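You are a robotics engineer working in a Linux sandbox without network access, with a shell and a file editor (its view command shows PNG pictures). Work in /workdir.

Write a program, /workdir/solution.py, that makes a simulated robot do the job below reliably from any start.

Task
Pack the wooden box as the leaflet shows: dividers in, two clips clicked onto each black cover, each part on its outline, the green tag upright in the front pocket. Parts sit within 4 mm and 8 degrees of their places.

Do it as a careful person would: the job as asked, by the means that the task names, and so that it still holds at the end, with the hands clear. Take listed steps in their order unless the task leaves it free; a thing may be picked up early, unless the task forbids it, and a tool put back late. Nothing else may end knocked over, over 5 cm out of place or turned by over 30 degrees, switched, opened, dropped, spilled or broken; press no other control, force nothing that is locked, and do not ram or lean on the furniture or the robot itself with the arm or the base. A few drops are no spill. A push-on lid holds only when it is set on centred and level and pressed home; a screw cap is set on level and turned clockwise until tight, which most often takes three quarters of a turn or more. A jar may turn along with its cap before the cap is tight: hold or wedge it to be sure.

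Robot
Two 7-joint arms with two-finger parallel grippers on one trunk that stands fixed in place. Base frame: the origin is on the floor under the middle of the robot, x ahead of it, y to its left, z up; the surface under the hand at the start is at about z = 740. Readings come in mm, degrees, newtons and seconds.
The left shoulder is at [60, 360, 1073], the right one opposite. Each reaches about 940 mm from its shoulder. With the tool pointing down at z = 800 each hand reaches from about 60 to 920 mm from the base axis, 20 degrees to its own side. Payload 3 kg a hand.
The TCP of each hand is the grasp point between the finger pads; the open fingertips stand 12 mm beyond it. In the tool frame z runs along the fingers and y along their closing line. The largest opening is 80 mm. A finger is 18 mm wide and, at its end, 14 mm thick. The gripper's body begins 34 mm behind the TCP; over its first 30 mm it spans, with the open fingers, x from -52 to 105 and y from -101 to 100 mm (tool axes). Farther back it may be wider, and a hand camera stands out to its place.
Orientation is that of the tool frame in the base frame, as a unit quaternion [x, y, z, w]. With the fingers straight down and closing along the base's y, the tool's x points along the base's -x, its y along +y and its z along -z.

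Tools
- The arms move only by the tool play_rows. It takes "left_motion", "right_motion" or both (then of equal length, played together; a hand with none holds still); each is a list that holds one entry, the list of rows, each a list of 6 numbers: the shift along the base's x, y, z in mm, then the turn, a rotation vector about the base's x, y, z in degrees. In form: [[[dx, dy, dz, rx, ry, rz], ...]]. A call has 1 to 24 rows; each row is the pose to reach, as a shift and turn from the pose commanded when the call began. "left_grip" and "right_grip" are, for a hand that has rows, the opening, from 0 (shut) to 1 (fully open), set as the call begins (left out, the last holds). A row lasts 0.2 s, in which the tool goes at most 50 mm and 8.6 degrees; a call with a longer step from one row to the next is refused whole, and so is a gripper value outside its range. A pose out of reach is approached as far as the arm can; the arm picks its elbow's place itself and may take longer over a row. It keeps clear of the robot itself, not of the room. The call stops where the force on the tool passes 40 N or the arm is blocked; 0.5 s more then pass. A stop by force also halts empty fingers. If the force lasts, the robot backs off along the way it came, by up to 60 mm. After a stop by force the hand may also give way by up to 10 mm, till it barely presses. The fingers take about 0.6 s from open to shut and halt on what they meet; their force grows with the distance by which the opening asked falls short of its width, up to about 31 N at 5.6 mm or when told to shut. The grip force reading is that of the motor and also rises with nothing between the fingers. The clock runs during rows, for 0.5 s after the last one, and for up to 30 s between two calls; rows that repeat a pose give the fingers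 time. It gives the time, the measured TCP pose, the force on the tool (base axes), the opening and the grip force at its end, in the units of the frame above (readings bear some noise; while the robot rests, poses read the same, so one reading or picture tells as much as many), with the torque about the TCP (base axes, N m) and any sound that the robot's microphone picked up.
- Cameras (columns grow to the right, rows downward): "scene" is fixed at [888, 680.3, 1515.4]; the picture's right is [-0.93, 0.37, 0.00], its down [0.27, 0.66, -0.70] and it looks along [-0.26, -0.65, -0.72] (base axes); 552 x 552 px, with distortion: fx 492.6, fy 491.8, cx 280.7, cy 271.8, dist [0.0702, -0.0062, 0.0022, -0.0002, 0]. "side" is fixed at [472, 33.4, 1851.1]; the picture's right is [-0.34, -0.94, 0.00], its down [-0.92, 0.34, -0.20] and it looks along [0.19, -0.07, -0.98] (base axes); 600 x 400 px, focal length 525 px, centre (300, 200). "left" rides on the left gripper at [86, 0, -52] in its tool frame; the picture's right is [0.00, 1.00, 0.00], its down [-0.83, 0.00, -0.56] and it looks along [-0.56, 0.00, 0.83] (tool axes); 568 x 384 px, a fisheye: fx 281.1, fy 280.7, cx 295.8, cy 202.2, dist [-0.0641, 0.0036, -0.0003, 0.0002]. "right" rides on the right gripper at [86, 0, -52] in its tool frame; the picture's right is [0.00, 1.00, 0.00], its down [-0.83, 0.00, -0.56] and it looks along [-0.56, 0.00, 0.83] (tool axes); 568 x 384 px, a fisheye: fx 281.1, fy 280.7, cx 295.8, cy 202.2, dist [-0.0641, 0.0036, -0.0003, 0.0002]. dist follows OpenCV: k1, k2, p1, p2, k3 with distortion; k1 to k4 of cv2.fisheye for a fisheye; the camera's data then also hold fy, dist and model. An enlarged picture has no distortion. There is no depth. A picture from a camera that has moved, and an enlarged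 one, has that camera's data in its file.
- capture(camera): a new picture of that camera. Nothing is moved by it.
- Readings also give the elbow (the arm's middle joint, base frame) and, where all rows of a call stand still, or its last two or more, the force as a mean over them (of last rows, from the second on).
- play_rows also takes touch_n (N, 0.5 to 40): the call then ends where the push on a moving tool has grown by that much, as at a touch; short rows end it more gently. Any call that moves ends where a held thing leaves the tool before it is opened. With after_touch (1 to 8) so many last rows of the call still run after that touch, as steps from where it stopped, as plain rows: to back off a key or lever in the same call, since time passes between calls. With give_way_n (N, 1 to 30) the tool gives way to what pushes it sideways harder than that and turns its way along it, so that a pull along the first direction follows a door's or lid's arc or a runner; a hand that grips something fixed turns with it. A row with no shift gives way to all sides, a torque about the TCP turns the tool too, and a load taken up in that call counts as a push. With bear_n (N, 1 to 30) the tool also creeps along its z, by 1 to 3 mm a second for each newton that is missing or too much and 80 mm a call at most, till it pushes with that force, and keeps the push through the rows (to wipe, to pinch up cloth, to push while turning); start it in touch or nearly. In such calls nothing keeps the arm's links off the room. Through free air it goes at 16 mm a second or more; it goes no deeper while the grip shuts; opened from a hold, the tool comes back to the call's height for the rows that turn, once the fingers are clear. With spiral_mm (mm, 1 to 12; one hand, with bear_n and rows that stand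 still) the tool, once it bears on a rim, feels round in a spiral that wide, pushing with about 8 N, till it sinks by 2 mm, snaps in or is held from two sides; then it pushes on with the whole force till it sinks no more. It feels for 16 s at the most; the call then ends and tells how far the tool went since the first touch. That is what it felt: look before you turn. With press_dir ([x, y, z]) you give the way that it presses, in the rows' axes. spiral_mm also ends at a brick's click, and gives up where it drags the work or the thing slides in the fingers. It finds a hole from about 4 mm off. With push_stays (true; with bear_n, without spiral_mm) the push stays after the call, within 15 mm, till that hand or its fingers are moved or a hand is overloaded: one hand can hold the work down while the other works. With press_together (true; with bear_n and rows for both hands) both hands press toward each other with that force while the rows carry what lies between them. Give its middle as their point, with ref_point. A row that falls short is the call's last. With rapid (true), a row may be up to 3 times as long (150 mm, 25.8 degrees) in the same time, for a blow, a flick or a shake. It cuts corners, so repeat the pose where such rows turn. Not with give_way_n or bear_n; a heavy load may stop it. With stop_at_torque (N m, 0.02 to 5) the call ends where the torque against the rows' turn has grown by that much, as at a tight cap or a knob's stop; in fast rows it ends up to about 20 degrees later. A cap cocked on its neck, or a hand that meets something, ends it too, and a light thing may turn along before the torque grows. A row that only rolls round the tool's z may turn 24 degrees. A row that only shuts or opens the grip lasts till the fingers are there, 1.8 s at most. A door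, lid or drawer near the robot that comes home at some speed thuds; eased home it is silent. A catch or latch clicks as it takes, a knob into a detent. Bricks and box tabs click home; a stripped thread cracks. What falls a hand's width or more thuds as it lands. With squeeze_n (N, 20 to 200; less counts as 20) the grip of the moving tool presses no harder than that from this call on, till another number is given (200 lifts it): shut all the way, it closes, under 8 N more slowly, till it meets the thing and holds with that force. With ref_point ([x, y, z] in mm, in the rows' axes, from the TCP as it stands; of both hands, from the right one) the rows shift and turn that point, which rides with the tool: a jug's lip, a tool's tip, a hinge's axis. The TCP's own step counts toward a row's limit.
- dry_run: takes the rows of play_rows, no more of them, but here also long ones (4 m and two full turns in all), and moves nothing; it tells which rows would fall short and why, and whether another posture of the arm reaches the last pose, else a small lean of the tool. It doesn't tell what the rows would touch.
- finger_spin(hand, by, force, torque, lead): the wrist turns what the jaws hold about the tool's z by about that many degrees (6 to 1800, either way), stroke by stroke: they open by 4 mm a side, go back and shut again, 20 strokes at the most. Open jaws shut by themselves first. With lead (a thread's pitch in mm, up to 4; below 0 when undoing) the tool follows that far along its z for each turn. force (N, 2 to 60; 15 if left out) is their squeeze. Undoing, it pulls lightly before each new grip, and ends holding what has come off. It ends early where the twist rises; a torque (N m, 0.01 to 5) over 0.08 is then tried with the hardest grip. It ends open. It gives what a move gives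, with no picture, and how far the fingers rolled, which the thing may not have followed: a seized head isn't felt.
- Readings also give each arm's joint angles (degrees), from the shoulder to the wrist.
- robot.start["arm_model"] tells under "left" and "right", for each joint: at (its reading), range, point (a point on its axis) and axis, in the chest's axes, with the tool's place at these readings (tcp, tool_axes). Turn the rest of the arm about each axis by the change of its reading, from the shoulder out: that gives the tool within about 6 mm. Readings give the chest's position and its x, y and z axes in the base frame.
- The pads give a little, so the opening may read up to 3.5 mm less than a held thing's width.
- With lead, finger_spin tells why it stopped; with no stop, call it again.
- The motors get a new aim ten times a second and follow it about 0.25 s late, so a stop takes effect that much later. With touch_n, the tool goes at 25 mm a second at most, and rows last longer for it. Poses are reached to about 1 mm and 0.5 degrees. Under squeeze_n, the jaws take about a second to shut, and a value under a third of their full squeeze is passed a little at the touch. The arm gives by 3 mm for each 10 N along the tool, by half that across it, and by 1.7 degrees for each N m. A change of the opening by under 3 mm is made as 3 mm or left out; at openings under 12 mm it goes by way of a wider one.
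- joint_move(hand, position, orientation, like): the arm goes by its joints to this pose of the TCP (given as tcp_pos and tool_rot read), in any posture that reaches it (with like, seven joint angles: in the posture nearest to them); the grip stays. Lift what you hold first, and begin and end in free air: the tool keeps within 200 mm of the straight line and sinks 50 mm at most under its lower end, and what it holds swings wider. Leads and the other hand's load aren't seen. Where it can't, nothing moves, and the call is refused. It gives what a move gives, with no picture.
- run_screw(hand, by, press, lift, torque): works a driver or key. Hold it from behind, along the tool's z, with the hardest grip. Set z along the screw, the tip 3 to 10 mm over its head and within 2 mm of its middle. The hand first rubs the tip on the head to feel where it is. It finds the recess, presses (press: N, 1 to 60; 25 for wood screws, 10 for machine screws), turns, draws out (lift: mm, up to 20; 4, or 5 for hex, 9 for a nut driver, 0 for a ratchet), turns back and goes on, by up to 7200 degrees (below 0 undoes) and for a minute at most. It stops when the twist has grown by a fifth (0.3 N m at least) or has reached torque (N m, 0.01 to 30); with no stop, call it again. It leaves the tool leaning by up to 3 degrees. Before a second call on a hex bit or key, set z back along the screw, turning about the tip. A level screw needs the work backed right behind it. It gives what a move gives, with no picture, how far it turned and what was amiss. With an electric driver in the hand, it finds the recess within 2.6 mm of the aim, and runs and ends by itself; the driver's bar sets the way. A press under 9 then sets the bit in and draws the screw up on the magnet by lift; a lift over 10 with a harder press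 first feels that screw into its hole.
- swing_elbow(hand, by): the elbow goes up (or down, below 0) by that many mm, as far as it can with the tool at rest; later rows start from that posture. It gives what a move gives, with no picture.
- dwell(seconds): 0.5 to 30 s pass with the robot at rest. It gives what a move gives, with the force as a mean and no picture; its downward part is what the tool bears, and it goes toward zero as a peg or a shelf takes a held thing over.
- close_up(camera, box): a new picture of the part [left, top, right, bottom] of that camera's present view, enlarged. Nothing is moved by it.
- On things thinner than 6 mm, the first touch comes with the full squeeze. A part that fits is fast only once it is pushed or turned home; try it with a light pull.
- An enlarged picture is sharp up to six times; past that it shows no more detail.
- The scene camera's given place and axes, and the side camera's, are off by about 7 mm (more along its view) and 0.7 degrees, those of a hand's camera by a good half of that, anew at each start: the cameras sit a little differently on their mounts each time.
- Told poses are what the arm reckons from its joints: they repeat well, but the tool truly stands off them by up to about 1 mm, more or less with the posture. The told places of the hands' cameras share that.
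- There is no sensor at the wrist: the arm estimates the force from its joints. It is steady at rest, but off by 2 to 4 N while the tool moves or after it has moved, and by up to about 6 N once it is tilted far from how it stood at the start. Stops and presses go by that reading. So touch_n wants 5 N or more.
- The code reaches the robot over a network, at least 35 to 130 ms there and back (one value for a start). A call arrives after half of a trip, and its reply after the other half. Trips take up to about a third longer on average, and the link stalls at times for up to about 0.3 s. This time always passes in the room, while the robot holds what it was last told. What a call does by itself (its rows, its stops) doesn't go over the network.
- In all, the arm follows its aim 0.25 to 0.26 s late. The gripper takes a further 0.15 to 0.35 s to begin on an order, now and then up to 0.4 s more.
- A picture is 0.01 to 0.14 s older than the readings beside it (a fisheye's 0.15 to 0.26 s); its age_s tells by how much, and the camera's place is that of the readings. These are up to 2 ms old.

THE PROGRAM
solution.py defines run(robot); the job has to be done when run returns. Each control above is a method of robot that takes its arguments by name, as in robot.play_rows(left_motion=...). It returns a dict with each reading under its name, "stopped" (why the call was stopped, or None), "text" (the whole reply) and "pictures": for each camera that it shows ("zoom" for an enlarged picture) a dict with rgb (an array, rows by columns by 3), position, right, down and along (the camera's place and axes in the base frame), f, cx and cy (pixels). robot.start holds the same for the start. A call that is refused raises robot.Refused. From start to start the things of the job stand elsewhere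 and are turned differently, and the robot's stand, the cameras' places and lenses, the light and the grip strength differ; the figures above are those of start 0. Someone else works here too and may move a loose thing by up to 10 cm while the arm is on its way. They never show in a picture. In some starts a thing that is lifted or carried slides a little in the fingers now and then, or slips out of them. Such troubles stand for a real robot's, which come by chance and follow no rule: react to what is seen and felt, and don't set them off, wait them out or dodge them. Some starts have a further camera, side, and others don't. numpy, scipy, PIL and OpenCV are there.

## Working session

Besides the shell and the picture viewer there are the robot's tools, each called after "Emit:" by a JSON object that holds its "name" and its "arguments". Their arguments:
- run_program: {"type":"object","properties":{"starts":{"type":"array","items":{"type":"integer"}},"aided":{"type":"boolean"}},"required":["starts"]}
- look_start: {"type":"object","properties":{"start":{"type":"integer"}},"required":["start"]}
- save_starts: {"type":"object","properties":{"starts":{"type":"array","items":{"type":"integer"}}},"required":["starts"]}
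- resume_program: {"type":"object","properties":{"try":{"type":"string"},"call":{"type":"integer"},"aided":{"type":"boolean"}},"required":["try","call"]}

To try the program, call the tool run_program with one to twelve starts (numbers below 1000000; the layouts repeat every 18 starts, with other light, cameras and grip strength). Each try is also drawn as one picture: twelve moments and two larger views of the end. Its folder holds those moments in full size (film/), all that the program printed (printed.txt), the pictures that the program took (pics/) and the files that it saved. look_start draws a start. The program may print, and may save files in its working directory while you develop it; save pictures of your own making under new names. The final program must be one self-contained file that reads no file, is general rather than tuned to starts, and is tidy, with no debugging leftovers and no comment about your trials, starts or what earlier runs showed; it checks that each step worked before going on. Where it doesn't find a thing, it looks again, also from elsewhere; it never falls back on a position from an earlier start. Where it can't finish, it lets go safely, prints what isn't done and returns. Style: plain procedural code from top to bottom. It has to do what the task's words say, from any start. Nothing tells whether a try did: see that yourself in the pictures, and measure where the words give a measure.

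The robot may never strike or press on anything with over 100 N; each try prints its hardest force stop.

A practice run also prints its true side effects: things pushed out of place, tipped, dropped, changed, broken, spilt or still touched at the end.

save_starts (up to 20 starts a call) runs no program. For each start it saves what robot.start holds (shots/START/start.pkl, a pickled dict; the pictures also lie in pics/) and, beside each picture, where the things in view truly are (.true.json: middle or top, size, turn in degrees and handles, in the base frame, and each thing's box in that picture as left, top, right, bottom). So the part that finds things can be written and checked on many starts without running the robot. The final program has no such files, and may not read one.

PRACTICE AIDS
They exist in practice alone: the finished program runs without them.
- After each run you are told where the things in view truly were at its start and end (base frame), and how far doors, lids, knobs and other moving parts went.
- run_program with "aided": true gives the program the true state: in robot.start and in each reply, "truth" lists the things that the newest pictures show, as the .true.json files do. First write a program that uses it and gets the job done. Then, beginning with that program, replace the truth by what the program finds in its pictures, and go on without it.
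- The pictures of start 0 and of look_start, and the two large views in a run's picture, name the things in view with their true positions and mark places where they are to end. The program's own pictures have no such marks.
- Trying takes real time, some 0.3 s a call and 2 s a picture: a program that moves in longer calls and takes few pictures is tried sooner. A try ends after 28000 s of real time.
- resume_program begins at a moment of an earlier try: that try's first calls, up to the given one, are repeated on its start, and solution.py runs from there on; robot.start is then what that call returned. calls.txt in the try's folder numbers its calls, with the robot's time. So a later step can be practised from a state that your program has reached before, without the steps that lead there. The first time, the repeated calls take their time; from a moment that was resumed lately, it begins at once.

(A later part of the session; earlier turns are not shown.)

```bash
cd /workdir; cp -r src old/src_030; cat src/00_head.py src/05_pose.py src/10_arm.py
```

```text
"""Packs the trim set into the wooden box in the order of the leaflet. Lengths in mm, angles in degrees."""
import contextlib
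import functools
import itertools

import cv2
import numpy as np
from scipy import ndimage
from scipy.optimize import least_squares
from scipy.spatial.distance import cdist
from scipy.spatial.transform import Rotation

SIDE = {"left": 1, "right": -1}
OTHER = {"left": "right", "right": "left"}
ARM_LENGTH = 719.0
DOWN = np.diag([-1.0, 1.0, -1.0])
TABLE = 740.0
WORK_LOW, WORK_HIGH = (290.0, -760.0), (1000.0, 680.0)
MEETING = (520.0, 0.0, 950.0)
PARKED = {hand: np.array([430.0, side * 540.0, 1040.0]) for hand, side in SIDE.items()}
TOTE = 76.0
LEAFLET_SLOPE = 1.25
MAP_LOW, MAP_HIGH, MAP_PITCH = (200.0, -850.0), (1150.0, 850.0), 3.0

# The box in its own frame: the origin is the middle of its floor and the pocket is toward -y.
FLOOR = 10.0
RIM = 48.0
BOX_INNER = (141.0, 108.0)
BOX_SEAM = (146.0, 113.0)
BOX_OUTER = (152.0, 119.0)
COLUMN = {"cover": -96.0, "cup": 0.0, "bezel": 96.0}
ROWS = (-55.0, 55.0)
CROSS_SLOTS = (-48.0, 48.0)
POCKET = (85.0, -122.5, 10.0)

# The things in their own frames: the origin is the middle of the foot.
SIZE = {kind: np.array(size, float) for kind, size in dict(
    long=(290, 4, 46), short=(224, 4, 46), tag=(60, 4, 64),
    cover=(42, 96, 15), bezel=(44, 96, 17), cup=(44, 96, 30), clip=(20, 20, 24)).items()}
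COUNT = dict(long=1, short=2, tag=1, cover=2, bezel=2, cup=2, clip=4)
DIVIDERS = ("long", "short")
PLATES = DIVIDERS + ("tag",)
NOTCHES = dict(long=[(-48, 24, 43), (48, 24, 43)], short=[(0, 3, 22)])
PRINT = ((-19, 0, 36), (19, 0, 56))

# The convex pieces of the other things, each spanned by level rings: half width, half length, corner radius, height.
PIECES = dict(
    cover=[[(20.6, 47.3, 8.5, 0), (21, 47.9, 8.1, 14)]],
    bezel=[[(21.6, 47.2, 2, 0), (21.6, 47.2, 2, 17)]],
    cup=[[(14, 39.5, 7, 0), (17, 43.5, 10, 3.5), (22.1, 47.7, 14, 25.5), (22.1, 47.7, 14, 30)]],
    clip=[[(r, r, r, z) for r, z in piece] for piece in (((7.6, 0), (8, 6)), ((9.8, 5), (9.8, 6.4)), ((5, 5), (5.9, 11), (5.9, 19.5), (2.8, 24)))])

# The ways in which things come to rest, as turns from upright about their own x and y.
UPRIGHT, FLAT, UPTURNED, SIDEWAYS, CUP_SIDE, CLIP_SIDE = (0, 0), (90, 0), (0, 180), (0, 90), (0, 84), (0, 105)
LEANING, TIPPING = (28, 0), (0, 60)
RESTS = dict(long=[FLAT], short=[FLAT], tag=[FLAT, SIDEWAYS], cover=[SIDEWAYS], bezel=[SIDEWAYS, LEANING],
             cup=[CUP_SIDE, UPTURNED], clip=[CLIP_SIDE, UPTURNED])

# The ranges of brightness, warmth and rosiness, against the table, that each material shows.
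BROWN = ((-2.0, 1.0), (0.25, 0.9), (0.068, 0.2))
MATERIAL = dict(long=BROWN, short=BROWN, tag=((-2.0, 1.0), (-0.4, 0.5), (-1.5, -0.1)), cover=((-9.0, -0.5), (-0.15, 0.18), (-0.1, 0.3)),
                cup=((-1.6, 1.0), (-0.16, -0.015), (0.015, 0.08)), bezel=((-1.2, 2.0), (-0.13, 0.08), (0.014, 0.08)),
                clip=((-1.4, 2.0), (-0.03, 0.19), (0.013, 0.08)))

RACK_FOOT = 6.0
RACK_BARS, RACK_BAR_TOP = (-73.5, 73.5), 14.5
SOCKETS = (-24.0, 24.0)
SOCKET_FLOOR, SOCKET_TOP = 8.9, 13.0

# The leaflet's steps: what goes where in the box, and its turn there.
STEPS = ([("long", (0, 0, 0), 0)] + [("short", (x, 0, 0), 90) for x in CROSS_SLOTS]
         + [("cover", (COLUMN["cover"], y, 0), 0) for y in ROWS]
         + [("clip", (COLUMN["cover"], y + socket, SOCKET_FLOOR), 0) for y in ROWS for socket in SOCKETS]
         + [(kind, (COLUMN[kind], y, 0), 0) for kind in ("cup", "bezel") for y in ROWS] + [("tag", POCKET, 0)])

RETRIES = ((0, 0), (0, 0), (1.3, 0), (-1.3, 0), (0, 1.3), (0, -1.3))
MARK = 50.0
ANY, DARK, LIGHT, LINE = 0, 1, -1, 2

S = {}


class Stuck(Exception):
    """The job can't go on."""


class Lost(Exception):
    """The carried thing has left the fingers."""


# ------------------------------------------------------------------ poses

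def framed(p, axes):
    pose = np.eye(4)
    pose[:3, :3], pose[:3, 3] = axes, p
    return pose


def pose_at(p, yaw=0.0):
    return framed(p, Rotation.from_euler("z", yaw, degrees=True).as_matrix())


def tool_at(p, yaw, pitch=0.0, roll=0.0):
    """The tool pointing down, its camera behind it as seen along `yaw`, leaning ahead by `pitch`."""
    return pose_at(p, yaw) @ nudge([0, 0, 0, roll, -pitch, 0]) @ framed([0, 0, 0], DOWN)


def nudge(change):
    """The pose for a shift and a rotation vector."""
    return framed(change[:3], Rotation.from_rotvec(change[3:], degrees=True).as_matrix())


def change_of(start, end):
    """The shift and rotation vector, in the base's axes, from one pose to another."""
    return np.r_[end[:3, 3] - start[:3, 3], Rotation.from_matrix(end[:3, :3] @ start[:3, :3].T).as_rotvec(degrees=True)]


def shifted(pose, by):
    return framed(pose[:3, 3] + by, pose[:3, :3])


def raised(pose, by):
    return shifted(pose, [0, 0, by])


def placed(pose, points):
    return np.asarray(points, float) @ pose[:3, :3].T + pose[:3, 3]


def within(pose, points):
    return (np.asarray(points, float) - pose[:3, 3]) @ pose[:3, :3]


def yaw_of(pose):
    return np.degrees(np.arctan2(pose[1, 0], pose[0, 0]))


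def tilt_of(pose):
    return np.degrees(np.arccos(np.clip(pose[2, 2], -1, 1)))


def wrap(angle, period=360.0):
    return (angle + period / 2) % period - period / 2


def seat_of(step):
    """Where a step's thing belongs, in the box's frame."""
    return pose_at(*STEPS[step][1:])


def packed(*kinds):
    return [thing for thing in S["things"] if thing["step"] is not None and thing["kind"] in kinds]


def steps_left():
    return [step for step in range(len(STEPS)) if all(thing["step"] != step for thing in S["things"])]


def lying(rest):
    return nudge([0, 0, 0, *rest, 0])


def middle_of(kind, pose):
    return placed(pose, [0, 0, SIZE[kind][2] / 2])


def resting(kind, rest):
    """The pose of a thing that rests in this way on the level 0, with its middle over the origin."""
    pose = raised(lying(rest), -placed(lying(rest), np.vstack(pieces_of(kind)))[:, 2].min())
    return shifted(pose, middle_of(kind, pose) * [-1, -1, 0])


def level_frame(kind, pose):
    """A level frame at a thing's middle, turned as its length lies."""
    if kind in PLATES:
        axis = 0 if abs(pose[2, 0]) < 0.7 else 2
    else:
        axis = 2 if kind == "clip" and 30 < tilt_of(pose) < 150 else 1
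    return pose_at(middle_of(kind, pose), np.degrees(np.arctan2(pose[1, axis], pose[0, axis])) - 90 * (axis == 1))


def lattice(low, high, gap=4.0):
    axes = [np.linspace(a, b, int(np.ceil(abs(b - a) / gap)) + 1) for a, b in zip(low, high)]
    return np.stack(np.meshgrid(*axes), -1).reshape(-1, 3)


def corners_of(kind):
    x, y, z = SIZE[kind] / [2, 2, 1]
    return np.array([(a, b, c) for a in (-x, x) for b in (-y, y) for c in (0, z)])


# ------------------------------------------------------------------ moving the arms

def tool_pose(hand):
    return framed(S["read"][hand + "_tcp_pos"], Rotation.from_quat(S["read"][hand + "_tool_rot"]).as_matrix())


def width(hand):
    return S["read"][hand + "_width"]


def push(hand):
    return S["read"][hand + "_contact_force"][2]


def holding(hand, way):
    return max(1, way["span"] - 4 - way["slack"]) < width(hand) < way["span"] + 3.5 + way["slack"]


def load_of(hand):
    """What this hand carries, if anything: the thing, the way it is gripped and its pose in the tool's frame."""
    return S["load"] if S["load"] and S["load"]["hand"] == hand else None


def bearing(hand, p):
    """The direction of p as seen from the hand's shoulder."""
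    d = np.asarray(p)[:2] - S["shoulder"][hand][:2]
    return np.degrees(np.arctan2(d[1], d[0]))


def nearer_hand(p):
    return min(SIDE, key=lambda hand: np.linalg.norm(S["shoulder"][hand] - p))


def easy_yaw(hand, p):
    """The yaw that puts the last joint in the middle of its range."""
    return bearing(hand, p) - SIDE[hand] * 50


def angles(hand, pose):
    """Yaw, pitch and roll of a tool pose; the yaw is the whole turn that the wrist would take."""
    z, w = Rotation.from_matrix(pose[:3, :3] @ DOWN).as_quat()[2:]
    yaw, middle = np.degrees(2 * np.arctan2(z, w)), easy_yaw(hand, pose[:3, 3])
    roll, pitch = change_of(framed([0, 0, 0], DOWN), pose_at([0, 0, 0], -yaw) @ pose)[3:5]
    return np.array([middle + wrap(yaw - middle), -pitch, roll])


def reach_left(hand, pose):
    """How far the arm could still go out at this tool pose before it is stretched or comes near the parked one."""
    wrist = placed(pose, [0, 0, -207])
    d = S["shoulder"][hand] - wrist
    height = d @ pose[:3, 2]
    return min(ARM_LENGTH - np.hypot(np.linalg.norm(d - height * pose[:3, 2]) - 88, height), np.linalg.norm((wrist - PARKED[OTHER[hand]])[:2]) - 285)


def in_reach(hand, pose):
    """The pose, drawn back toward the shoulder if the arm is too short for it."""
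    back = -pose_at([0, 0, 0], bearing(hand, pose[:3, 3]))[:3, 0]
    for _ in range(200):
        if reach_left(hand, pose) < 3:
            pose = shifted(pose, 2 * back)
    return pose


def between(hand, start, end, step):
    """Tool poses along the straight way from one pose to another, easing in and out."""
    a, b = np.r_[start[:3, 3], angles(hand, start)], np.r_[end[:3, 3], angles(hand, end)]
    count = int(max(1, np.ceil(np.linalg.norm((b - a)[:3]) / step), np.ceil(np.linalg.norm((b - a)[3:]) / 7)))
    shares = np.arange(1, count + 1) / count
    if count >= 4:
        shares = np.r_[(0.4 + np.arange(count) * (count - 0.8) / (count - 1)) / count, 1.0]
    return [tool_at(q[:3], *q[3:]) for q in a + np.outer(shares, b - a)]


def play(hand, poses, **options):
    """Play tool poses as rows; False if the arm was stopped or fell short."""
    for first in range(0, len(poses), 24):
        part = poses[first:first + 24]
        rows = np.round([change_of(S["aim"][hand], pose) for pose in part], 3).tolist()
        S["read"] = S["robot"].play_rows(**{hand + "_motion": [rows]}, **options)
        S["heard"] += S["read"].get("heard", "")
        stopped = S["read"]["stopped"] or "out of reach" in S["read"]["text"]
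        S["aim"][hand] = tool_pose(hand) if stopped or "bear_n" in options else part[-1]
        if "other arm" in S["read"]["text"]:
            S["aim"][OTHER[hand]] = tool_pose(OTHER[hand])
        if stopped:
            note("stop", hand, S["read"]["stopped"], tool_pose(hand)[:3, 3], "for", part[-1][:3, 3], S["read"][hand + "_joint angles"])
        if load_of(hand) and not holding(hand, S["load"]["way"]):
            raise Lost
        if stopped:
            return False
    return True


def move(hand, pose, step=35.0, rest=0, **options):
    """Go straight to a pose, `step` mm a row at the most, then hold still for `rest` rows."""
    return play(hand, between(hand, S["aim"][hand], pose, step) + [pose] * rest, **options)


def set_grip(hand, opening):
    play(hand, [S["aim"][hand]] * 2, **{hand + "_grip": opening / 80})


def trimmed(hand, pose):
    """The pose to command so that the tool, which lags its aim a little, comes to `pose`."""
    lag = change_of(tool_pose(hand), S["aim"][hand])
    return framed(pose[:3, 3] + lag[:3], nudge(lag)[:3, :3] @ pose[:3, :3])


def settle(hand, pose):
    """Bring the measured tool pose onto a nearby pose."""
    for _ in range(3):
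        miss = change_of(tool_pose(hand), pose)
        if np.abs(miss[:3]).max() > 0.2 or np.abs(miss[3:]).max() > 0.2:
            move(hand, trimmed(hand, pose), step=8, rest=1)


def lower(hand, pose, step=2.0):
    """Go down to a pose slowly and stop at a touch; gives how far above it the tool ended."""
    goal = trimmed(hand, pose)
    if not move(hand, goal, step=step, touch_n=8):
        move(hand, goal, step=1.0, touch_n=8)
    return tool_pose(hand)[2, 3] - pose[2, 3]
```

```bash
cd /workdir; cat src/20_see.py src/30_fit.py
```

```text
# ------------------------------------------------------------------ pictures

def told_camera(picture):
    u, _, v = np.linalg.svd(np.array([picture["right"], picture["down"], picture["along"]]).T)
    return framed(picture["position"], u @ v)


def view_of(hand, picture):
    """A picture with the pose of the tool that took it and the blocks (fingers, body) in its way."""
    axes = told_camera(picture)[:3, :3] @ S["told mount"][hand][:3, :3].T
    half = width(hand) / 2
    blocks = [((-28, -105, -80), (28, 105, -33))]
    for side in (-1, 1):
        for depth, near, far, low, high in ((10, 0, 16, -8, 13), (11, 3, 28, -24, -6), (13, 9, 45, -36, -18)):
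            ys = sorted([side * (half + near), side * (half + far)])
            blocks.append(((-depth, ys[0], low), (depth, ys[1], high)))
    return dict(picture, hand=hand, tool=framed(tool_pose(hand)[:3, 3], axes), blocks=blocks, colour=picture["rgb"].astype(np.float32))


def look(hand, at=None, span=None):
    """Take a picture; with `at` and `span`, enlarged to that many mm round that point."""
    if at is None:
        return view_of(hand, S["robot"].capture(camera=hand)["pictures"][hand])
    whole = view_of(hand, S["lens"][hand])
    whole["tool"] = tool_pose(hand)
    rows, columns = whole["rgb"].shape[:2]
    half = np.clip(whole["f"] * span / 2 / np.linalg.norm(eye(whole) - at), 40, rows / 2 - 2)
    middle = np.clip(project(whole, at), half + 1, np.array([columns, rows]) - half - 1)
    box = [int(v) for v in (*(middle - half), *(middle + half))]
    return view_of(hand, S["robot"].close_up(camera=hand, box=box)["pictures"]["zoom"])


def camera(view):
    return view["tool"] @ S["mount"][view["hand"]]


def eye(view):
    return camera(view)[:3, 3]


def project(view, points):
    q = within(camera(view), points)
    if view.get("model") == "fisheye":
        radius = np.hypot(q[..., 0], q[..., 1]) + 1e-9
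        angle = np.arctan2(radius, q[..., 2])
        scale = angle * np.polyval([*view["dist"][::-1], 1], angle ** 2) / radius
    else:
        scale = 1 / np.maximum(q[..., 2], 1e-3)
    return q[..., :2] * scale[..., None] * [view["f"], view.get("fy", view["f"])] + [view["cx"], view["cy"]]


def blocked(start, points, low, high):
    """Whether the sight lines from `start` to the points pass through the block low..high."""
    along = points - start
    along = np.where(np.abs(along) < 1e-9, 1e-9, along)
    a, b = (np.asarray(low) - start) / along, (np.asarray(high) - start) / along
    enter, leave = np.minimum(a, b).max(-1), np.maximum(a, b).min(-1)
    return (enter < leave) & (enter < 1) & (leave > 0)


def cell_of(points):
    """A number for the compartment, wall or outside that points of the box's frame lie over."""
    x, y = points[..., 0], points[..., 1]
    inner = (np.abs(x) < BOX_INNER[0] - 1) & (np.abs(y) < BOX_INNER[1] - 1)
    outer = (np.abs(x) < BOX_OUTER[0] + 1) & (np.abs(y) < BOX_OUTER[1] + 1)
    cell = 0
    for divider in packed(*DIVIDERS):
        cell = 3 * cell + np.digitize(within(seat_of(divider["step"]), points)[..., 1], [-3, 3])
    return np.where(inner, cell, np.where(outer, -1, -2))


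def sees(view, points):
    """Which points are in the picture and not behind the hand or the walls of the box."""
    rows, columns = view["rgb"].shape[:2]
    u = project(view, points)
    seen = (u > 4).all(-1) & (u < [columns - 5, rows - 5]).all(-1)
    q = within(camera(view), points)
    seen &= q[..., 2] > 0.5 * np.linalg.norm(q, axis=-1)
    start, ends = within(view["tool"], eye(view)), within(view["tool"], points[seen])
    clear = ~np.any([blocked(start, ends, low, high) for low, high in view["blocks"]], axis=0)
    if S["box"] is not None:
        start, ends = within(S["box"], eye(view)), within(S["box"], points[seen])
        share = np.clip((RIM - 3 - ends[:, 2]) / (start[2] - ends[:, 2]), 0, 1)
        clear &= cell_of(ends) == cell_of(ends + (start - ends) * share[:, None])
    seen[seen] = clear
    return seen


def sample(image, pixels):
    flat = pixels.reshape(len(pixels), -1, 2).astype(np.float32)
    values = cv2.remap(image, flat, None, cv2.INTER_LINEAR, borderMode=cv2.BORDER_REPLICATE)
    return values.reshape(pixels.shape[:-1] + image.shape[2:])


def grid(low, high, pitch):
    """Ground points from low to high; rows run along y and columns along x."""
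    return np.stack(np.meshgrid(np.arange(low[0], high[0], pitch), np.arange(low[1], high[1], pitch)), -1)


def from_above(view, ground, z):
    """The picture laid on the level z, and how sharp it is there (0 where it shows nothing)."""
    points = np.dstack([ground, np.full(ground.shape[:2], z)])
    rays = eye(view) - points
    sharp = rays[..., 2] / np.linalg.norm(rays, axis=-1) ** 2 * 250
    coarse = sees(view, points[::3, ::3]).astype(np.uint8)
    seen = cv2.erode(coarse, np.ones((3, 3))).repeat(3, 0).repeat(3, 1)[:len(points), :points.shape[1]]
    return sample(view["colour"], project(view, points)), (seen * sharp ** 2).astype(np.float32)


# ------------------------------------------------------------------ edge models of the things
# An edge sample is a row of: point, direction (outside on its right) and how it looks.

def strokes(corners, looks, gap=4.0):
    corners = np.asarray(corners, float)
    steps = np.diff(corners, axis=0)
    lengths = np.linalg.norm(steps, axis=1) + 1e-9
    marks = np.r_[0, np.cumsum(lengths)]
    count = max(1, round(marks[-1] / gap))
    at = (np.arange(count) + 0.5) * marks[-1] / count
    k = np.searchsorted(marks, at) - 1
    along = steps[k] / lengths[k, None]
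    return np.c_[corners[k] + along * (at - marks[k])[:, None], along, np.full(count, looks)]


def ring(half_x, half_y, radius, z, looks, middle=(0, 0), gap=4.0):
    """Samples along a level rectangle with round corners."""
    corners = [(middle[0] + sx * (half_x - radius) + radius * np.cos(a),
                middle[1] + sy * (half_y - radius) + radius * np.sin(a), z)
               for k, (sx, sy) in enumerate(((1, 1), (-1, 1), (-1, -1), (1, -1)))
               for a in np.linspace(k, k + 1, 10) * np.pi / 2]
    return strokes(corners + corners[:1], looks, gap)


def facing(edges, seen_from):
    """For each sample of a ring, the tangent of the angle by which its wall faces the eye."""
    to_eye = seen_from - edges[:, :3]
    return (to_eye[:, 0] * edges[:, 4] - to_eye[:, 1] * edges[:, 3]) / np.abs(to_eye[:, 2])


def plate_edges(kind, seen_from, carried):
    """Both edges of a standing plate's top and its outline; the lower part only while it is carried."""
    x, y, z = SIZE[kind] / [2, 2, 1]
    rows = [ring(x, y, 0, z, ANY, gap=x / 18)]
    for end in (-1, 1):
        for face in (-1, 1):
            if (seen_from[0] * end > x) != (seen_from[1] * face > y):
                rows.append(strokes([(end * x, face * y, 2 if carried else z - 30), (end * x, face * y, z - 2)], ANY, 1.2))
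        rows.append(strokes([(end * x, -1.0, z), (end * x, 1.0, z)], ANY, 0.5))
    if carried:
        foot = ring(x, y, 0, 0, ANY, gap=x / 18)
        rows.append(foot[facing(foot, seen_from) > 0.1])
    return np.vstack(rows)


def clip_edges(seen_from):
    flange, foot = ring(9.8, 9.8, 9.8, 6.0, LIGHT, gap=1.6), ring(8, 8, 8, 0.4, ANY, gap=1.6)
    flange[facing(flange, seen_from) > 0.7, 6] = ANY
    ray = seen_from - flange[:, :3]
    passing = [np.linalg.norm((flange[:, :3] + ray * ((z - 6) / ray[:, 2:]))[:, :2], axis=1) for z in (9, 13, 17, 21)]
    rows = [flange[np.min(passing, axis=0) > 7], foot[facing(foot, seen_from) > 0.75], ring(3, 3, 3, 24, LIGHT, gap=1.6)]
    if np.hypot(*seen_from[:2]) > 0.5 * seen_from[2]:
        across = np.array([-seen_from[1], seen_from[0], 0]) / np.hypot(*seen_from[:2]) * 5.9
        rows += [strokes([side * across + [0, 0, 14], side * across + [0, 0, 20]], ANY, 1.2) for side in (-1, 1)]
    return np.vstack(rows)


def socket_edges(y, gap):
    return np.vstack([ring(r, r, r, SOCKET_TOP, looks, (0, y), gap) for r, looks in ((9.4, DARK), (11.7, LIGHT))])


def cover_edges(seen_from, clips):
    top, foot = ring(21, 47.9, 8.1, 13.7, DARK, gap=2.5), ring(20.6, 47.3, 8.5, 1.8, DARK, gap=2.5)
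    rows = [top[facing(top, seen_from) <= 0], foot[facing(foot, seen_from) > 0], ring(18.7, 45.6, 7, 14.2, DARK, gap=4)]
    for y in SOCKETS:
        socket = np.array([0, y, SOCKET_FLOOR])
        filled = any(np.linalg.norm(clip - socket) < 15 for clip in clips)
        rows.append(clip_edges(seen_from - socket) + [*socket, 0, 0, 0, 0] if filled else socket_edges(y, 2.5))
    return np.vstack(rows)


def bezel_edges(pose):
    """The edges of the face that a bezel turns up; its other faces only mirror what is near them."""
    if abs(pose[2, 0]) > 0.7:
        corners = [(21.6, y, z) for y, z in ((47.2, 17), (-47.2, 17), (-47.2, 0), (47.2, 0), (47.2, 17))]
        return strokes(placed(pose_at([0, 0, 0], 180 * (pose[2, 0] < 0)), corners), ANY, 2)
    windows = [ring(14.3, 17.7, 0, 17, ANY, (0, y), 3) * [1, 1, 1, -1, -1, -1, 1] for y in (-21, 21)]
    return np.vstack([ring(21.6, 47.2, 0, 17, ANY, gap=3)] + windows)


@functools.cache
def pieces_of(kind):
    """Points on the skin of each convex piece of a thing."""
    if kind in PLATES:
        return [lattice(corners_of(kind)[0], corners_of(kind)[-1], 8)]
    return [np.vstack([ring(*level, ANY, gap=2)[:, :3] for level in piece]) for piece in PIECES[kind]]


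def outline_edges(kind, pose, seen_from):
    """The outline, in its own frame, of a thing at this pose as seen from any side, with the notches of a divider."""
    if kind == "bezel":
        return bezel_edges(pose)
    seen_from = within(pose, seen_from)
    axes = Rotation.align_vectors([seen_from], [[0, 0, 1]])[0].as_matrix()

    def flat(points):
        rays = (points - seen_from) @ axes
        return (-np.linalg.norm(seen_from) * rays[:, :2] / rays[:, 2:]).astype(np.float32)

    hulls = [piece[cv2.convexHull(flat(piece), returnPoints=False)[:, 0]] for piece in pieces_of(kind)]
    rows = []
    for hull in hulls:
        edges = strokes(np.vstack([hull, hull[:1]]), ANY, SIZE[kind].max() ** 0.5 / 3.5)
        others = [flat(other) for other in hulls if other is not hull]
        rows.append(edges[[all(cv2.pointPolygonTest(other, spot, True) < -0.3 for other in others) for spot in flat(edges[:, :3]).tolist()]])
    if abs(seen_from[1]) > np.hypot(seen_from[0], seen_from[2]):
        for x, low, high in NOTCHES.get(kind, []):
            side = 2.5 * np.sign(seen_from[1])
            rows += [strokes([(x + side, 0, low), (x + side, 0, high)], ANY, 2), strokes([(x - side, 0, high), (x - side, 0, low)], ANY, 2)]
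    return np.vstack(rows)


def edges_of(kind, pose, seen_from):
    """The edges, in its own frame, that a thing at this pose shows to an eye at `seen_from`."""
    seen_from = within(pose, seen_from)
    if kind == "box":
        rows = [ring(*BOX_SEAM, 0, RIM, LINE, gap=8), ring(*BOX_INNER, 0, RIM, ANY, gap=12), ring(*BOX_OUTER, 0, RIM, ANY, gap=12)]
        for divider in packed(*DIVIDERS):
            x, y, z = SIZE[divider["kind"]] / [2, 2, 1] - [8, 0, 0]
            rows += [strokes(placed(seat_of(divider["step"]), [(-x, side, z), (x, side, z)]), ANY, 6) for side in (-y, y)]
        return np.vstack(rows + [ring(22.3, 47.3, 4, 0, LINE, STEPS[step][1], 6) for step in steps_left() if STEPS[step][0] in COLUMN])
    if kind == "cover":
        return cover_edges(seen_from, [within(pose, clip["pose"][:3, 3]) for clip in packed("clip")])
    if kind == "socket":
        return socket_edges(0, 1.2)
    if kind == "cup":
        return np.vstack([ring(22.1, 48, 13, 30, ANY, gap=3), ring(18.2, 44.1, 9.5, 30, DARK, gap=3)])
    if kind == "bezel":
        return bezel_edges(pose)
    return clip_edges(seen_from) if kind == "clip" else plate_edges(kind, seen_from, S["load"] is not None)


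# ------------------------------------------------------------------ fitting the models to pictures

def edge_strengths(view, pixels, across, looks, unit, steps):
    """Edge strength at half units along the normal through each pixel, `steps` to either side."""
    along = across[:, ::-1] * [1, -1]
    offsets = np.arange(-steps - 8, steps + 9) / 2
    spots = (pixels[:, None, None] + unit[:, None, None, None] * (
        across[:, None, None] * offsets[:, None, None] + along[:, None, None] * np.arange(-2, 3)[:, None]))
    colour = sample(view["colour"], spots).mean(2)
    level = ndimage.uniform_filter1d(colour.mean(2), 33, axis=1, mode="wrap") + 15
    slope = ndimage.gaussian_filter1d(colour, 1.8, axis=1, order=1) * 4.5
    dip = ndimage.gaussian_filter1d(colour.mean(2), 2.4, axis=1, order=2) * 17
    looks = looks[:, None]
    strength = np.select([looks == ANY, looks == LINE], [np.sqrt((slope ** 2).mean(2)), dip], slope.mean(2) * looks)
    return np.maximum(strength / level, 0)[:, 8:-8]


def align(kind, pose, views, spread, frame=None, mount_spread=np.zeros(6), search=True):
    """Move a pose by about `spread` (mm and degrees in `frame`) till the model lies on the pictures.

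    With `mount_spread` the camera's seat on the hand is fitted too. Gives the pose, the share of the
    visible edges that were found and the share of the model that was visible."""
    frame = pose if frame is None else frame
    hand, spread = views[0]["hand"], np.r_[spread, mount_spread]
    mount, scales, back = S["mount"][hand], np.diag(spread)[spread > 0], np.linalg.inv(frame) @ pose

    def moved(x):
        S["mount"][hand] = mount @ nudge((x @ scales)[6:])
        return frame @ nudge((x @ scales)[:6]) @ back

    x, dice = np.zeros(len(scales)), np.random.default_rng(0).normal(size=(2000, len(scales)))
    for wide in (True, False, False, False)[0 if search else 1:]:
        slopes, strengths, total = [], [], 0
        for view in views:
            now = moved(x)
            edges = (outline_edges if "marked" in view else edges_of)(kind, now, eye(view))
            total += len(edges)
            edges = edges[sees(view, placed(now, edges[:, :3]))]
            if len(edges) == 0:
                continue
            points = placed(now, edges[:, :3])
            pixels = project(view, points)
            along = project(view, placed(now, edges[:, :3] + 0.05 * edges[:, 3:6])) - pixels
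            across = along[:, ::-1] * [-1, 1] / (np.linalg.norm(along, axis=1)[:, None] + 1e-9)
            unit = np.maximum(1, view["f"] / np.linalg.norm(points - eye(view), axis=1) / 2.5)
            steps = 90 if wide else 8
            strengths.append(edge_strengths(view, pixels, across, edges[:, 6], unit, steps))
            shifts = [project(view, placed(moved(x + 0.01 * e), edges[:, :3])) - pixels for e in np.eye(len(x))]
            slopes.append(np.einsum("kni,ni->nk", shifts, across) * 200 / unit[:, None])
        if sum(map(len, slopes)) < 8:
            return moved(0 * x), 0.0, 0.0
        slopes, strengths = np.vstack(slopes), np.vstack(strengths)
        scores, each = strengths / (strengths + 0.12), np.arange(len(slopes))
        if wide:
            typical, parents = np.median(np.linalg.norm(slopes, axis=1)), x[None]
            for share in (1, 0.3, 0.15, 0.07, 0.03):
                soft = ndimage.gaussian_filter1d(scores, max(0.5, share * typical / 10), axis=1)
                trials = np.vstack([parents, parents[np.arange(len(dice)) % len(parents)] + share * dice])
                index = np.clip(np.rint(trials @ slopes.T).astype(int) + steps, 0, 2 * steps)
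                ranks = np.argsort(0.002 * (trials ** 2).sum(1) - soft[each, index].mean(1))
                parents = trials[ranks[:int(2 + 60 * share)]]
            x = parents[0]
            continue
        middle = strengths[:, 1:-1]
        peaks = (middle >= strengths[:, :-2]) & (middle > strengths[:, 2:])
        k = np.argmax(peaks * scores[:, 1:-1] * np.exp(-(np.arange(1 - steps, steps) / 5) ** 2), axis=1) + 1
        a, b, c = strengths[each, k - 1], strengths[each, k], strengths[each, k + 1]
        found = peaks[each, k - 1] & (b > 0.03)
        offsets = k - steps + found * (a - c) / np.minimum(2 * (a - 2 * b + c), -1e-9)
        change = 0 * x
        for _ in range(6):
            miss = offsets - slopes @ change
            weights = found * scores[each, k] / (1 + (miss / 1.2) ** 2) * 0.3
            change = np.linalg.solve(slopes.T * weights @ slopes + np.eye(len(x)), slopes.T * weights @ offsets - x)
        x = x + change
    clear = np.clip((b - strengths.mean(1)) / 0.05, 0, 1) * (b > 0.7 * strengths.max(1))
    return moved(x), np.mean(found * (np.abs(miss) < 2) * clear), len(slopes) / total
```

```bash
cd /workdir; cat src/40_find.py src/45_fallen.py
```

```text
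# ------------------------------------------------------------------ finding things

def tints(view, colour):
    """Brightness, warmth (red over blue) and greenness of colours, as logarithms against the table."""
    c = np.log(colour + 6) - S["grey"][view["hand"]]
    return c.mean(-1), c[..., 0] - c[..., 2], c[..., 1] - c[..., 0]


def table_grey(views):
    """The colour that one camera gives the bare table."""
    ground, colours = grid((300, -600), (880, 600), 10), []
    for view in views:
        colour, sharp = from_above(view, ground, TABLE)
        colours.append(np.log(colour[sharp > 0.05] + 6))
    colours = np.vstack(colours)
    return np.median(colours[np.abs(colours[:, 0] - colours[:, 2]) < 0.35], axis=0)


def voted(views, ground, z, test):
    """For each spot on the level z, the share of the views that show a colour which passes the test."""
    passed, total = 0, 1e-4
    for view in views:
        colour, sharp = from_above(view, ground, z)
        passed = passed + sharp * test(*tints(view, cv2.blur(colour, (2, 2))))
        total = total + sharp
    return passed / total


def edge_field(views, ground, z):
    """Edge directions on the level z as doubled angles, averaged over the views."""
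    field, total = np.zeros(ground.shape, np.float32), 1e-4
    for view in views:
        colour, sharp = from_above(view, ground, z)
        colour = cv2.GaussianBlur(colour, (0, 0), 0.7)
        gx, gy = cv2.Sobel(colour, -1, 1, 0) / 4, cv2.Sobel(colour, -1, 0, 1) / 4
        xx, yy, xy = (gx * gx).mean(2), (gy * gy).mean(2), (gx * gy).mean(2)
        weight = sharp ** 1.5 / (xx + yy + (0.07 * (cv2.blur(colour.mean(2), (5, 5)) + 15)) ** 2)
        field += np.dstack([xx - yy, 2 * xy]) * weight[..., None]
        total = total + sharp ** 1.5
    return field / np.atleast_3d(total)


def matches(maps, ground, points, weights, yaws, count, apart):
    """The best (score, x, y, yaw) for points with weights(yaw) laid on the maps."""
    pitch = ground[0, 1, 0] - ground[0, 0, 0]
    half = int(np.linalg.norm(points, axis=1).max() / pitch) + 2
    best, best_yaw = np.full(ground.shape[:2], -9.0, np.float32), np.zeros(ground.shape[:2])
    for yaw in yaws:
        cells = np.rint(points @ pose_at([0, 0, 0], yaw)[:2, :2].T / pitch).astype(int) + half
        kernel = np.zeros((2 * half + 1, 2 * half + 1, maps.shape[2]), np.float32)
        np.add.at(kernel, (cells[:, 1], cells[:, 0]), weights(yaw))
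        score = sum(cv2.filter2D(maps[..., k], -1, kernel[..., k], borderType=cv2.BORDER_CONSTANT) for k in range(maps.shape[2]))
        best_yaw[score > best] = yaw
        best = np.maximum(best, score)
    found = []
    for _ in range(count):
        k = np.unravel_index(np.argmax(best), best.shape)
        found.append((best[k], *ground[k], best_yaw[k]))
        best[np.linalg.norm(ground - ground[k], axis=2) < apart] = -9
    return found


def rough_box(views, low, high):
    """Where a wood-coloured rim of the box's size stands."""
    ground = grid(low, high, 4.0)
    wood = voted(views, ground, TABLE + FLOOR + RIM, lambda light, warm, green: (warm > 0.28) & (light > -1.1))
    bands = [ring(BOX_OUTER[0] + out, BOX_OUTER[1] + out, 0, 0, ANY)[:, :2] for out in (-12, -5, 5, 12)]
    weights = np.concatenate([np.full(len(band), sign / len(band)) for band, sign in zip(bands, (0.5, 0.5, -0.5, -0.5))])
    _, x, y, yaw = matches(np.atleast_3d(wood).astype(np.float32), ground, np.vstack(bands), lambda yaw: weights[:, None],
                           np.arange(0, 180, 2.0), 1, 1)[0]
    return pose_at([x, y, TABLE + FLOOR], yaw)


def calibrate(views):
    """Fit one hand camera's seat, and the box, to views of the empty box from different sides."""
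    hand, start = views[0]["hand"], S["box"]
    seen = []
    for view in views:
        pose, _, _ = align("box", start, [view], [9, 9, 7, 0, 0, 2])
        pose, quality, _ = align("box", pose, [view], [2, 2, 2, 0.5, 0.5, 0.5])
        if quality > 0.7:
            seen.append((view, np.linalg.inv(camera(view)) @ pose))
    if len(seen) < 3:
        return False
    told, corners = S["mount"][hand], [(x, y, 0) for x in (-100, 100) for y in (-80, 80)]

    def misfit(x):
        box = start @ pose_at([x[0], x[1], 0], x[2])
        misses = [placed(view["tool"] @ told @ nudge(x[3:]) @ pose, corners) - placed(box, corners) for view, pose in seen]
        return np.r_[np.ravel(misses), x[3:6] / 10, x[6:] / 0.7]

    x = least_squares(misfit, np.zeros(9)).x
    S["mount"][hand], S["box"] = told @ nudge(x[3:]), start @ pose_at([x[0], x[1], 0], x[2])
    S["box"], quality, _ = align("box", S["box"], [view for view, _ in seen], [2, 2, 0, 0, 0, 0.3],
                                 mount_spread=[2, 2, 2, 0.3, 0.3, 0.3], search=False)
    return quality > 0.7


def label_match(box, views):
    """How well the words on the box's floor read as they should with the box this way round."""
    total = 0.0
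    for kind, x in COLUMN.items():
        word = cv2.putText(np.zeros((80, 300), np.uint8), kind.upper(), (5, 65), cv2.FONT_HERSHEY_SIMPLEX, 2, 255, 7)
        left, top, wide, high = cv2.boundingRect(word)
        half = 6.5 if kind == "cup" else 4.2
        for y in ROWS:
            ground = grid((x - 19, y - half), (x + 19, y + half), 0.5)[::-1]
            points = placed(box, np.dstack([ground, np.zeros(ground.shape[:2])]))
            ink = cv2.resize(word[top:top + high, left:left + wide], ground.shape[1::-1], interpolation=cv2.INTER_AREA)
            for view in views:
                if sees(view, points).all():
                    total -= np.corrcoef(ink.ravel(), sample(view["colour"], project(view, points)).mean(2).ravel())[0, 1]
    return total


def colours_at(views, pose, spots):
    """Brightness, warmth and greenness of those spots of a thing that the views show."""
    points = placed(pose, spots)
    rows = [np.array(tints(view, sample(view["colour"], project(view, points)[None])[0]))[:, sees(view, points)] for view in views]
    return np.hstack(rows)


def coloured(kind, light, warm, green):
    """Whether a colour can belong to a thing of this kind."""
    if kind in PLATES:
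        return (green > 0.2) & (warm > -0.4) if kind == "tag" else (warm > 0.2) & (green < -0.1)
    return (np.abs(warm + 0.02) < 0.17) & (np.abs(green) < 0.12)


def right_colour(kind, pose, views):
    """Whether a thing at this pose has the colour of its kind and stands out as it should."""
    x, y, z = SIZE[kind] / [2, 2, 1]
    if kind == "clip":
        spots = ring(1.5, 1.5, 1.5, z, ANY, gap=1.5)
    elif kind in PLATES:
        spots = strokes([(2 - x, 0, z - 1), (x - 2, 0, z - 1)], ANY)
    else:
        spots = ring(x - (5 if kind == "cover" else 2.5), y - 4, 9, z, ANY)
    own = colours_at(views, pose, spots[:, :3])
    around = colours_at(views, pose, ring(x + 9, y + 9, 9, z / 2, ANY)[:, :3])
    if own.shape[1] == 0 or around.shape[1] == 0:
        return False
    on_table = dict(cover=(-9, -0.95), cup=(-0.6, 0.35), bezel=(-0.6, 9), clip=(0.1, 9))
    in_box = dict(cover=(-9, -0.2), cup=(-0.3, 9), bezel=(0, 9), clip=(0.1, 9))
    low, high = (on_table if pose[2, 3] < TABLE + 5 else in_box).get(kind, (-9, 9))
    return coloured(kind, *np.median(own, axis=1)) and low < np.median(own[0]) - np.percentile(around[0], 60) < high


def best_views(views, p, count):
    """The views that show the point p from nearest above."""
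    near = [view for view in views if sees(view, np.array([p]))[0]]
    return sorted(near, key=lambda view: np.linalg.norm((eye(view) - p) * [1.5, 1.5, 1]))[:count]


def whole_length(kind, pose, views):
    """Whether both ends of a long divider are there, which tells it from a short one."""
    x, z = SIZE[kind][0] / 2, SIZE[kind][2]
    for side in (-1, 1) if kind == "long" else ():
        spots = strokes([(side * (x - 28), 0, z - 2), (side * (x - 3), 0, z - 2)], ANY)[:, :3]
        near = best_views(views, placed(pose, spots[len(spots) // 2]), 2)
        if near and not coloured(kind, *np.median(colours_at(near, pose, spots), axis=1)):
            return False
    return True


def covers(pose, half, points):
    """Which ground points lie in the rectangle of half sizes `half` round a pose."""
    return (np.abs((points[..., :2] - pose[:2, 3]) @ pose_at([0, 0, 0], yaw_of(pose))[:2, :2]) < half[:2]).all(-1)


def find(kind, views, low, high, foot, others):
    """Upright things of a kind that stand at the height `foot` clear of `others`: poses, the best first."""
    edges = edges_of(kind, np.eye(4), [0, 0, 1e4])
    level = np.median(edges[:, 2])
    edges = edges[np.abs(edges[:, 2] - level) < 0.8]
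    ground = grid(low, high, 1.5 if kind == "clip" else 2.0)
    taken = height_at(S["room"], ground) > 0
    for pose, half in others:
        taken |= covers(pose, half, ground)
    colour = voted(views, ground, foot + level - (8 if kind in PLATES else 0), lambda *tint: coloured(kind, *tint))
    maps = np.dstack([edge_field(views, ground, foot + level), cv2.dilate(colour, np.ones((3, 3)))]).astype(np.float32) * ~taken[..., None]
    doubled = 2 * np.arctan2(edges[:, 4], edges[:, 3])
    beyond = np.array([(side * (SIZE[kind][0] / 2 + d), 0) for side in (-1, 1) for d in (10, 16, 22, 28) if kind in PLATES]).reshape(-1, 2)

    def weights(yaw):
        angles = doubled + np.radians(2 * yaw)
        return np.vstack([np.c_[-np.cos(angles), -np.sin(angles), np.ones(len(edges))] / len(edges), np.tile([0, 0, -0.05], (len(beyond), 1))])

    yaws = [0] if kind == "clip" else np.arange(0, 180, 1.5 if SIZE[kind][0] > 200 else 5.0)
    found = []
    for score, x, y, yaw in matches(maps, ground, np.vstack([edges[:, :2], beyond]), weights, yaws, 8, 18):
        near = best_views(views, [x, y, foot + level], 2)
        if score > 1.3 and near:
            spread = [8 if kind in PLATES else 2.5, 2.5, 0, 0, 0, 0 if kind == "clip" else 150 / SIZE[kind].max()]
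            fits = [align(kind, pose_at([x, y, foot], yaw), [view], spread) for view in near]
            pose, quality, _ = max(fits, key=lambda fit: fit[1] * fit[2])
            if kind in PLATES:
                pose = align(kind, pose, best_views(views, [x, y, foot + level], 3), spread)[0]
            if score + quality > 2 and right_colour(kind, pose, near) and whole_length(kind, pose, views):
                found.append((2 * score + quality, pose))
    return [pose for _, pose in sorted(found, key=lambda candidate: -candidate[0])]


# ------------------------------------------------------------------ what stands in the way

def height_at(heights, points):
    cells = np.rint((points[..., :2] - MAP_LOW) / MAP_PITCH).astype(int)
    return heights[np.clip(cells[..., 1], 0, heights.shape[0] - 1), np.clip(cells[..., 0], 0, heights.shape[1] - 1)]


def map_room(views):
    """Heights over the table of the blue totes and of the leaflet, which leans away from the robot."""
    ground = grid(MAP_LOW, MAP_HIGH, MAP_PITCH)
    low, high = (ndimage.binary_opening(voted(views, ground, z, lambda light, warm, green: warm < -0.3) > 0.75, iterations=2)
                 for z in (TABLE, TABLE + TOTE))
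    heights = TOTE * (ndimage.binary_dilation(low, iterations=5) & ndimage.binary_dilation(high))
    paper = voted(views, ground, TABLE, lambda light, warm, green: (green < -0.025) & (light > 0) & (warm < 0.22)) > 0.4
    labels, count = ndimage.label(ndimage.binary_opening(ndimage.binary_closing(paper, iterations=3), iterations=2))
    if count:
        sheet = labels == 1 + np.argmax(np.bincount(labels.ravel())[1:])
        hull = cv2.fillConvexPoly(np.zeros(sheet.shape, np.uint8), cv2.convexHull(cv2.findNonZero(sheet.astype(np.uint8))), 1)
        depth = np.cumsum(np.maximum.accumulate(ndimage.binary_dilation(hull, iterations=2), axis=1), axis=1)
        heights = np.maximum(heights, depth * MAP_PITCH * LEAFLET_SLOPE)
    return heights


# ------------------------------------------------------------------ finding things that have fallen

def marked(kind, view):
    """A view with a fourth colour, which marks the material of this kind of thing. It is fitted by outlines."""
    light, warm, green = tints(view, cv2.GaussianBlur(view["colour"], (0, 0), 0.8 if "model" in view else 1.6))
    mark = MARK
    for value, (low, high), soft in zip((light, warm, -green - warm / 3), MATERIAL[kind], (0.3, 0.05, 0.02)):
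        mark = mark * np.clip(0.5 + np.minimum(value - low, high - value) / soft, 0, 1)
    return dict(view, marked=view, colour=np.dstack([view["colour"], mark]).astype(np.float32))


def beside_outline(kind, pose, seen_from, gap):
    """Points `gap` mm inside and outside a thing's outline as seen from a place."""
    edges = outline_edges(kind, pose, seen_from)
    points = placed(pose, edges[:, :3])
    out = np.cross(edges[:, 3:6] @ pose[:3, :3].T, seen_from - points)
    out *= gap / (np.linalg.norm(out, axis=1)[:, None] + 1e-9)
    return points - out, points + out


def agreement(kind, pose, views):
    """How well the outline of a thing at this pose parts its material from the rest, up to 1."""
    steps, total = [], 0
    for view in views:
        inner, outer = beside_outline(kind, pose, eye(view), 1.5)
        marks = sample(view["colour"], project(view, np.array([inner, outer])))[..., 3] / MARK
        steps += list((marks[0] - marks[1] / 2)[sees(view, outer)])
        total += len(outer)
    return sum(steps) / max(len(steps), 0.6 * total)


def rough_poses(kind, rest, views, ground, taken):
    """Scores and poses, at any height, for a thing that rests in this way, the best first."""
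    start = resting(kind, rest)
    inner, outer = (beside_outline(kind, start, np.array([0, 0, 1e4]), gap)[side] for side, gap in enumerate((2, 4)))
    weights = np.r_[np.ones(len(inner)), -np.ones(len(outer)) / 2][:, None] / len(inner)
    step = 180 if kind == "clip" and rest != CLIP_SIDE else 500 / SIZE[kind].max()
    yaws, found = np.arange(0, 180 if rest in (UPRIGHT, UPTURNED) else 360, step), []
    for foot in TABLE + np.arange(0, 70, 8):
        laid = [from_above(view, ground, foot + np.median(inner[:, 2])) for view in views]
        marks = sum(colour[..., 3] * sharp for colour, sharp in laid) / (sum(sharp for _, sharp in laid) + 1e-4) / MARK * ~taken
        for some in np.array_split(yaws, min(len(yaws), 6)):
            for score, x, y, yaw in matches(marks[..., None], ground, np.vstack([inner, outer])[:, :2], lambda yaw: weights, some, 3, 15):
                found.append((score, pose_at([x, y, foot], yaw) @ start))
    return sorted(found, key=lambda option: -option[0])


def fit_outline(kind, pose, views, spreads):
    """Fit a thing to marked views in stages, by its inner edges too if they show: how well it fits, up to 1, and its pose."""
    plain = [view["marked"] for view in views if kind in ("cover", "cup", "clip") and tilt_of(pose) < 45]
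    for spread in spreads:
        pose, quality, shown = align(kind, pose, views + plain, spread, level_frame(kind, pose))
    unusual = tilt_of(pose) > (45 if kind in ("cover", "bezel") else 140)
    return (quality * min(1, shown / 0.6) + agreement(kind, pose, views)) / 2 - 0.1 * unusual, pose


def fit_fallen(kind, rough, views, blocks):
    """Fit a thing as leaning in any way or, if that is nearly as good, as resting squarely on what is under it."""
    lean = min(14, 1600 / SIZE[kind].max())
    spread = np.array([4, 4, 6, *((14, lean) if kind in PLATES else (lean, 14)), lean / 2])
    score, free = fit_outline(kind, rough, views, np.outer([1, 0.6, 0.25], spread))
    fits = [(score, raised(free, np.clip(-depth_in(kind, free, []), 0, 3)))]
    turned = pose_at([0, 0, 0], wrap(yaw_of(level_frame(kind, free)) - yaw_of(level_frame(kind, rough)), 180)) @ rough
    for level in (rough, shifted(turned, middle_of(kind, free) - middle_of(kind, turned))):
        points = placed(level, np.vstack(pieces_of(kind)))
        fall = height_over(points, [block for block in blocks if block[2] < points[:, 2].min() + 10], -2)
        if abs(fall) < 10:
            perched = points[:, 2].min() - fall > TABLE + FLOOR + 2
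            score, pose = fit_outline(kind, raised(level, -fall), views, np.outer([0.8, 0.25], spread * [1, 1, perched, 0, 0, 1]))
            apart = cdist(placed(pose, corners_of(kind)), placed(free, corners_of(kind))).min(1).max()
            fits.append((max(score + 0.06, fits[0][0] + 0.01 if apart < 5 and score > fits[0][0] - 0.2 else 0), pose))
    return max(fits, key=lambda fit: fit[0])


def alike(kind, other):
    return MATERIAL[kind] == MATERIAL[other] or {kind, other} == {"cup", "bezel"}


def is_another(thing, pose):
    """Whether a fit at this pose has settled on another thing that is known."""
    points = placed(pose, np.vstack(pieces_of(thing["kind"])))
    for other in S["things"]:
        if other is not thing and alike(thing["kind"], other["kind"]):
            corners, local = corners_of(other["kind"]), within(other["pose"], points)
            if ((local > corners[0] - 5) & (local < corners[-1] + 5)).all(1).mean() > 0.6:
                return True
    return False


def balanced(kind, pose):
    """Whether a divider at this pose would stand on its edge up on something, with no slot to hold it there."""
    points = placed(pose, corners_of(kind))
    slots = [S["box"] @ seat_of(step) for step in steps_left() if STEPS[step][0] == kind]
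    aloft = kind in DIVIDERS and abs(pose[2, 2]) > 0.7 and points[:, 2].min() > TABLE + FLOOR + 12
    return aloft and all(np.abs(within(slot, points)[:, 1]).max() > 10 for slot in slots)


def taken_ground(thing, rest, ground):
    """Where other things would pass for this one. One that leans may lie on a packed thing of another kind."""
    kind, taken = thing["kind"], height_at(S["room"], ground) > 0
    for other in S["things"]:
        similar = kind == other["kind"] if rest == LEANING else alike(kind, other["kind"])
        if other is not thing and (similar or (other["step"] is None and other["kind"] not in PLATES)):
            frame, half, _ = block_of(other["kind"], other["pose"])
            taken |= covers(frame, half + 2, ground)
    return taken


def find_anyhow(thing, views, low, high):
    """Where the views show a thing between two corners, however it lies: scores and poses, the best first."""
    kind, blocks, found = thing["kind"], obstacles(but=thing), []
    views = [marked(kind, view) for view in views]
    ground = grid(low - SIZE[kind].max() / 2, high + SIZE[kind].max() / 2, 1.5 if kind == "clip" else 2.0)
    for rest in [UPRIGHT] + RESTS[kind]:
        tried = []
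        for score, pose in rough_poses(kind, rest, views, ground, taken_ground(thing, rest, ground)):
            corners = placed(pose, corners_of(kind))
            if len(tried) == 10 or score < 0.2:
                break
            middle = middle_of(kind, pose)
            near = max(best_views(views, middle, 3), best_views(views, np.maximum(middle, [-np.inf, -np.inf, TABLE + FLOOR + RIM]), 3), key=len)
            if near and -14 < depth_in(kind, pose, blocks) < 14 and all(np.abs(corners - other).max() > 10 for other in tried):
                tried.append(corners)
                found.append(right_way_up(kind, *fit_fallen(kind, pose, near, blocks), [view["marked"] for view in near]))
                note("anyhow", rest, score, middle_of(kind, pose), found[-1][0], middle_of(kind, found[-1][1]), tilt_of(found[-1][1]), depth_in(kind, found[-1][1], blocks))
    sunk = 14 if kind == "clip" else 7
    found = [(score - 0.08 * sum(np.linalg.norm(middle_of(kind, pose) - p) < 25 for p in S["empty"]), pose) for score, pose in found
             if -sunk < depth_in(kind, pose, blocks) < 8 and not is_another(thing, pose) and not balanced(kind, pose)]
    return sorted(found, key=lambda option: -option[0])


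def patterned(kind, pose, views):
    """How much the colour changes from spot to spot where a plate has its print or its notches."""
    areas = [PRINT] if kind == "tag" else [((x - 5, 0, low), (x + 5, 0, high)) for x, low, high in NOTCHES[kind]]
    spots, steps = np.vstack([lattice(*area, 1.5) for area in areas]), [0.0]
    for view in views:
        points = np.array([placed(pose, spots + [aside, 0, 0]) for aside in (-1.5, 1.5)])
        colours = np.log(sample(view["colour"], project(view, points)) + 6)
        steps += list(np.abs(colours[0] - colours[1]).sum(1)[sees(view, points[0])])
    return np.mean(steps)


def right_way_up(kind, score, pose, views):
    """A plate's pose, turned over if its print or notches show at the other edge, and its score with the print counted in."""
    if kind not in PLATES or (kind in DIVIDERS and tilt_of(pose) < 45):
        return score, pose
    ways = [(patterned(kind, turned, views), turned) for turned in (pose, pose @ nudge([0, 0, SIZE[kind][2], 0, 180, 0]))]
    pattern, pose = max(ways, key=lambda way: way[0])
    note("way up", kind, score, tilt_of(pose), *[way[0] for way in ways])
    return score + 0.2 * (min(pattern, 1.2) - 1) * (kind == "tag"), pose
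```

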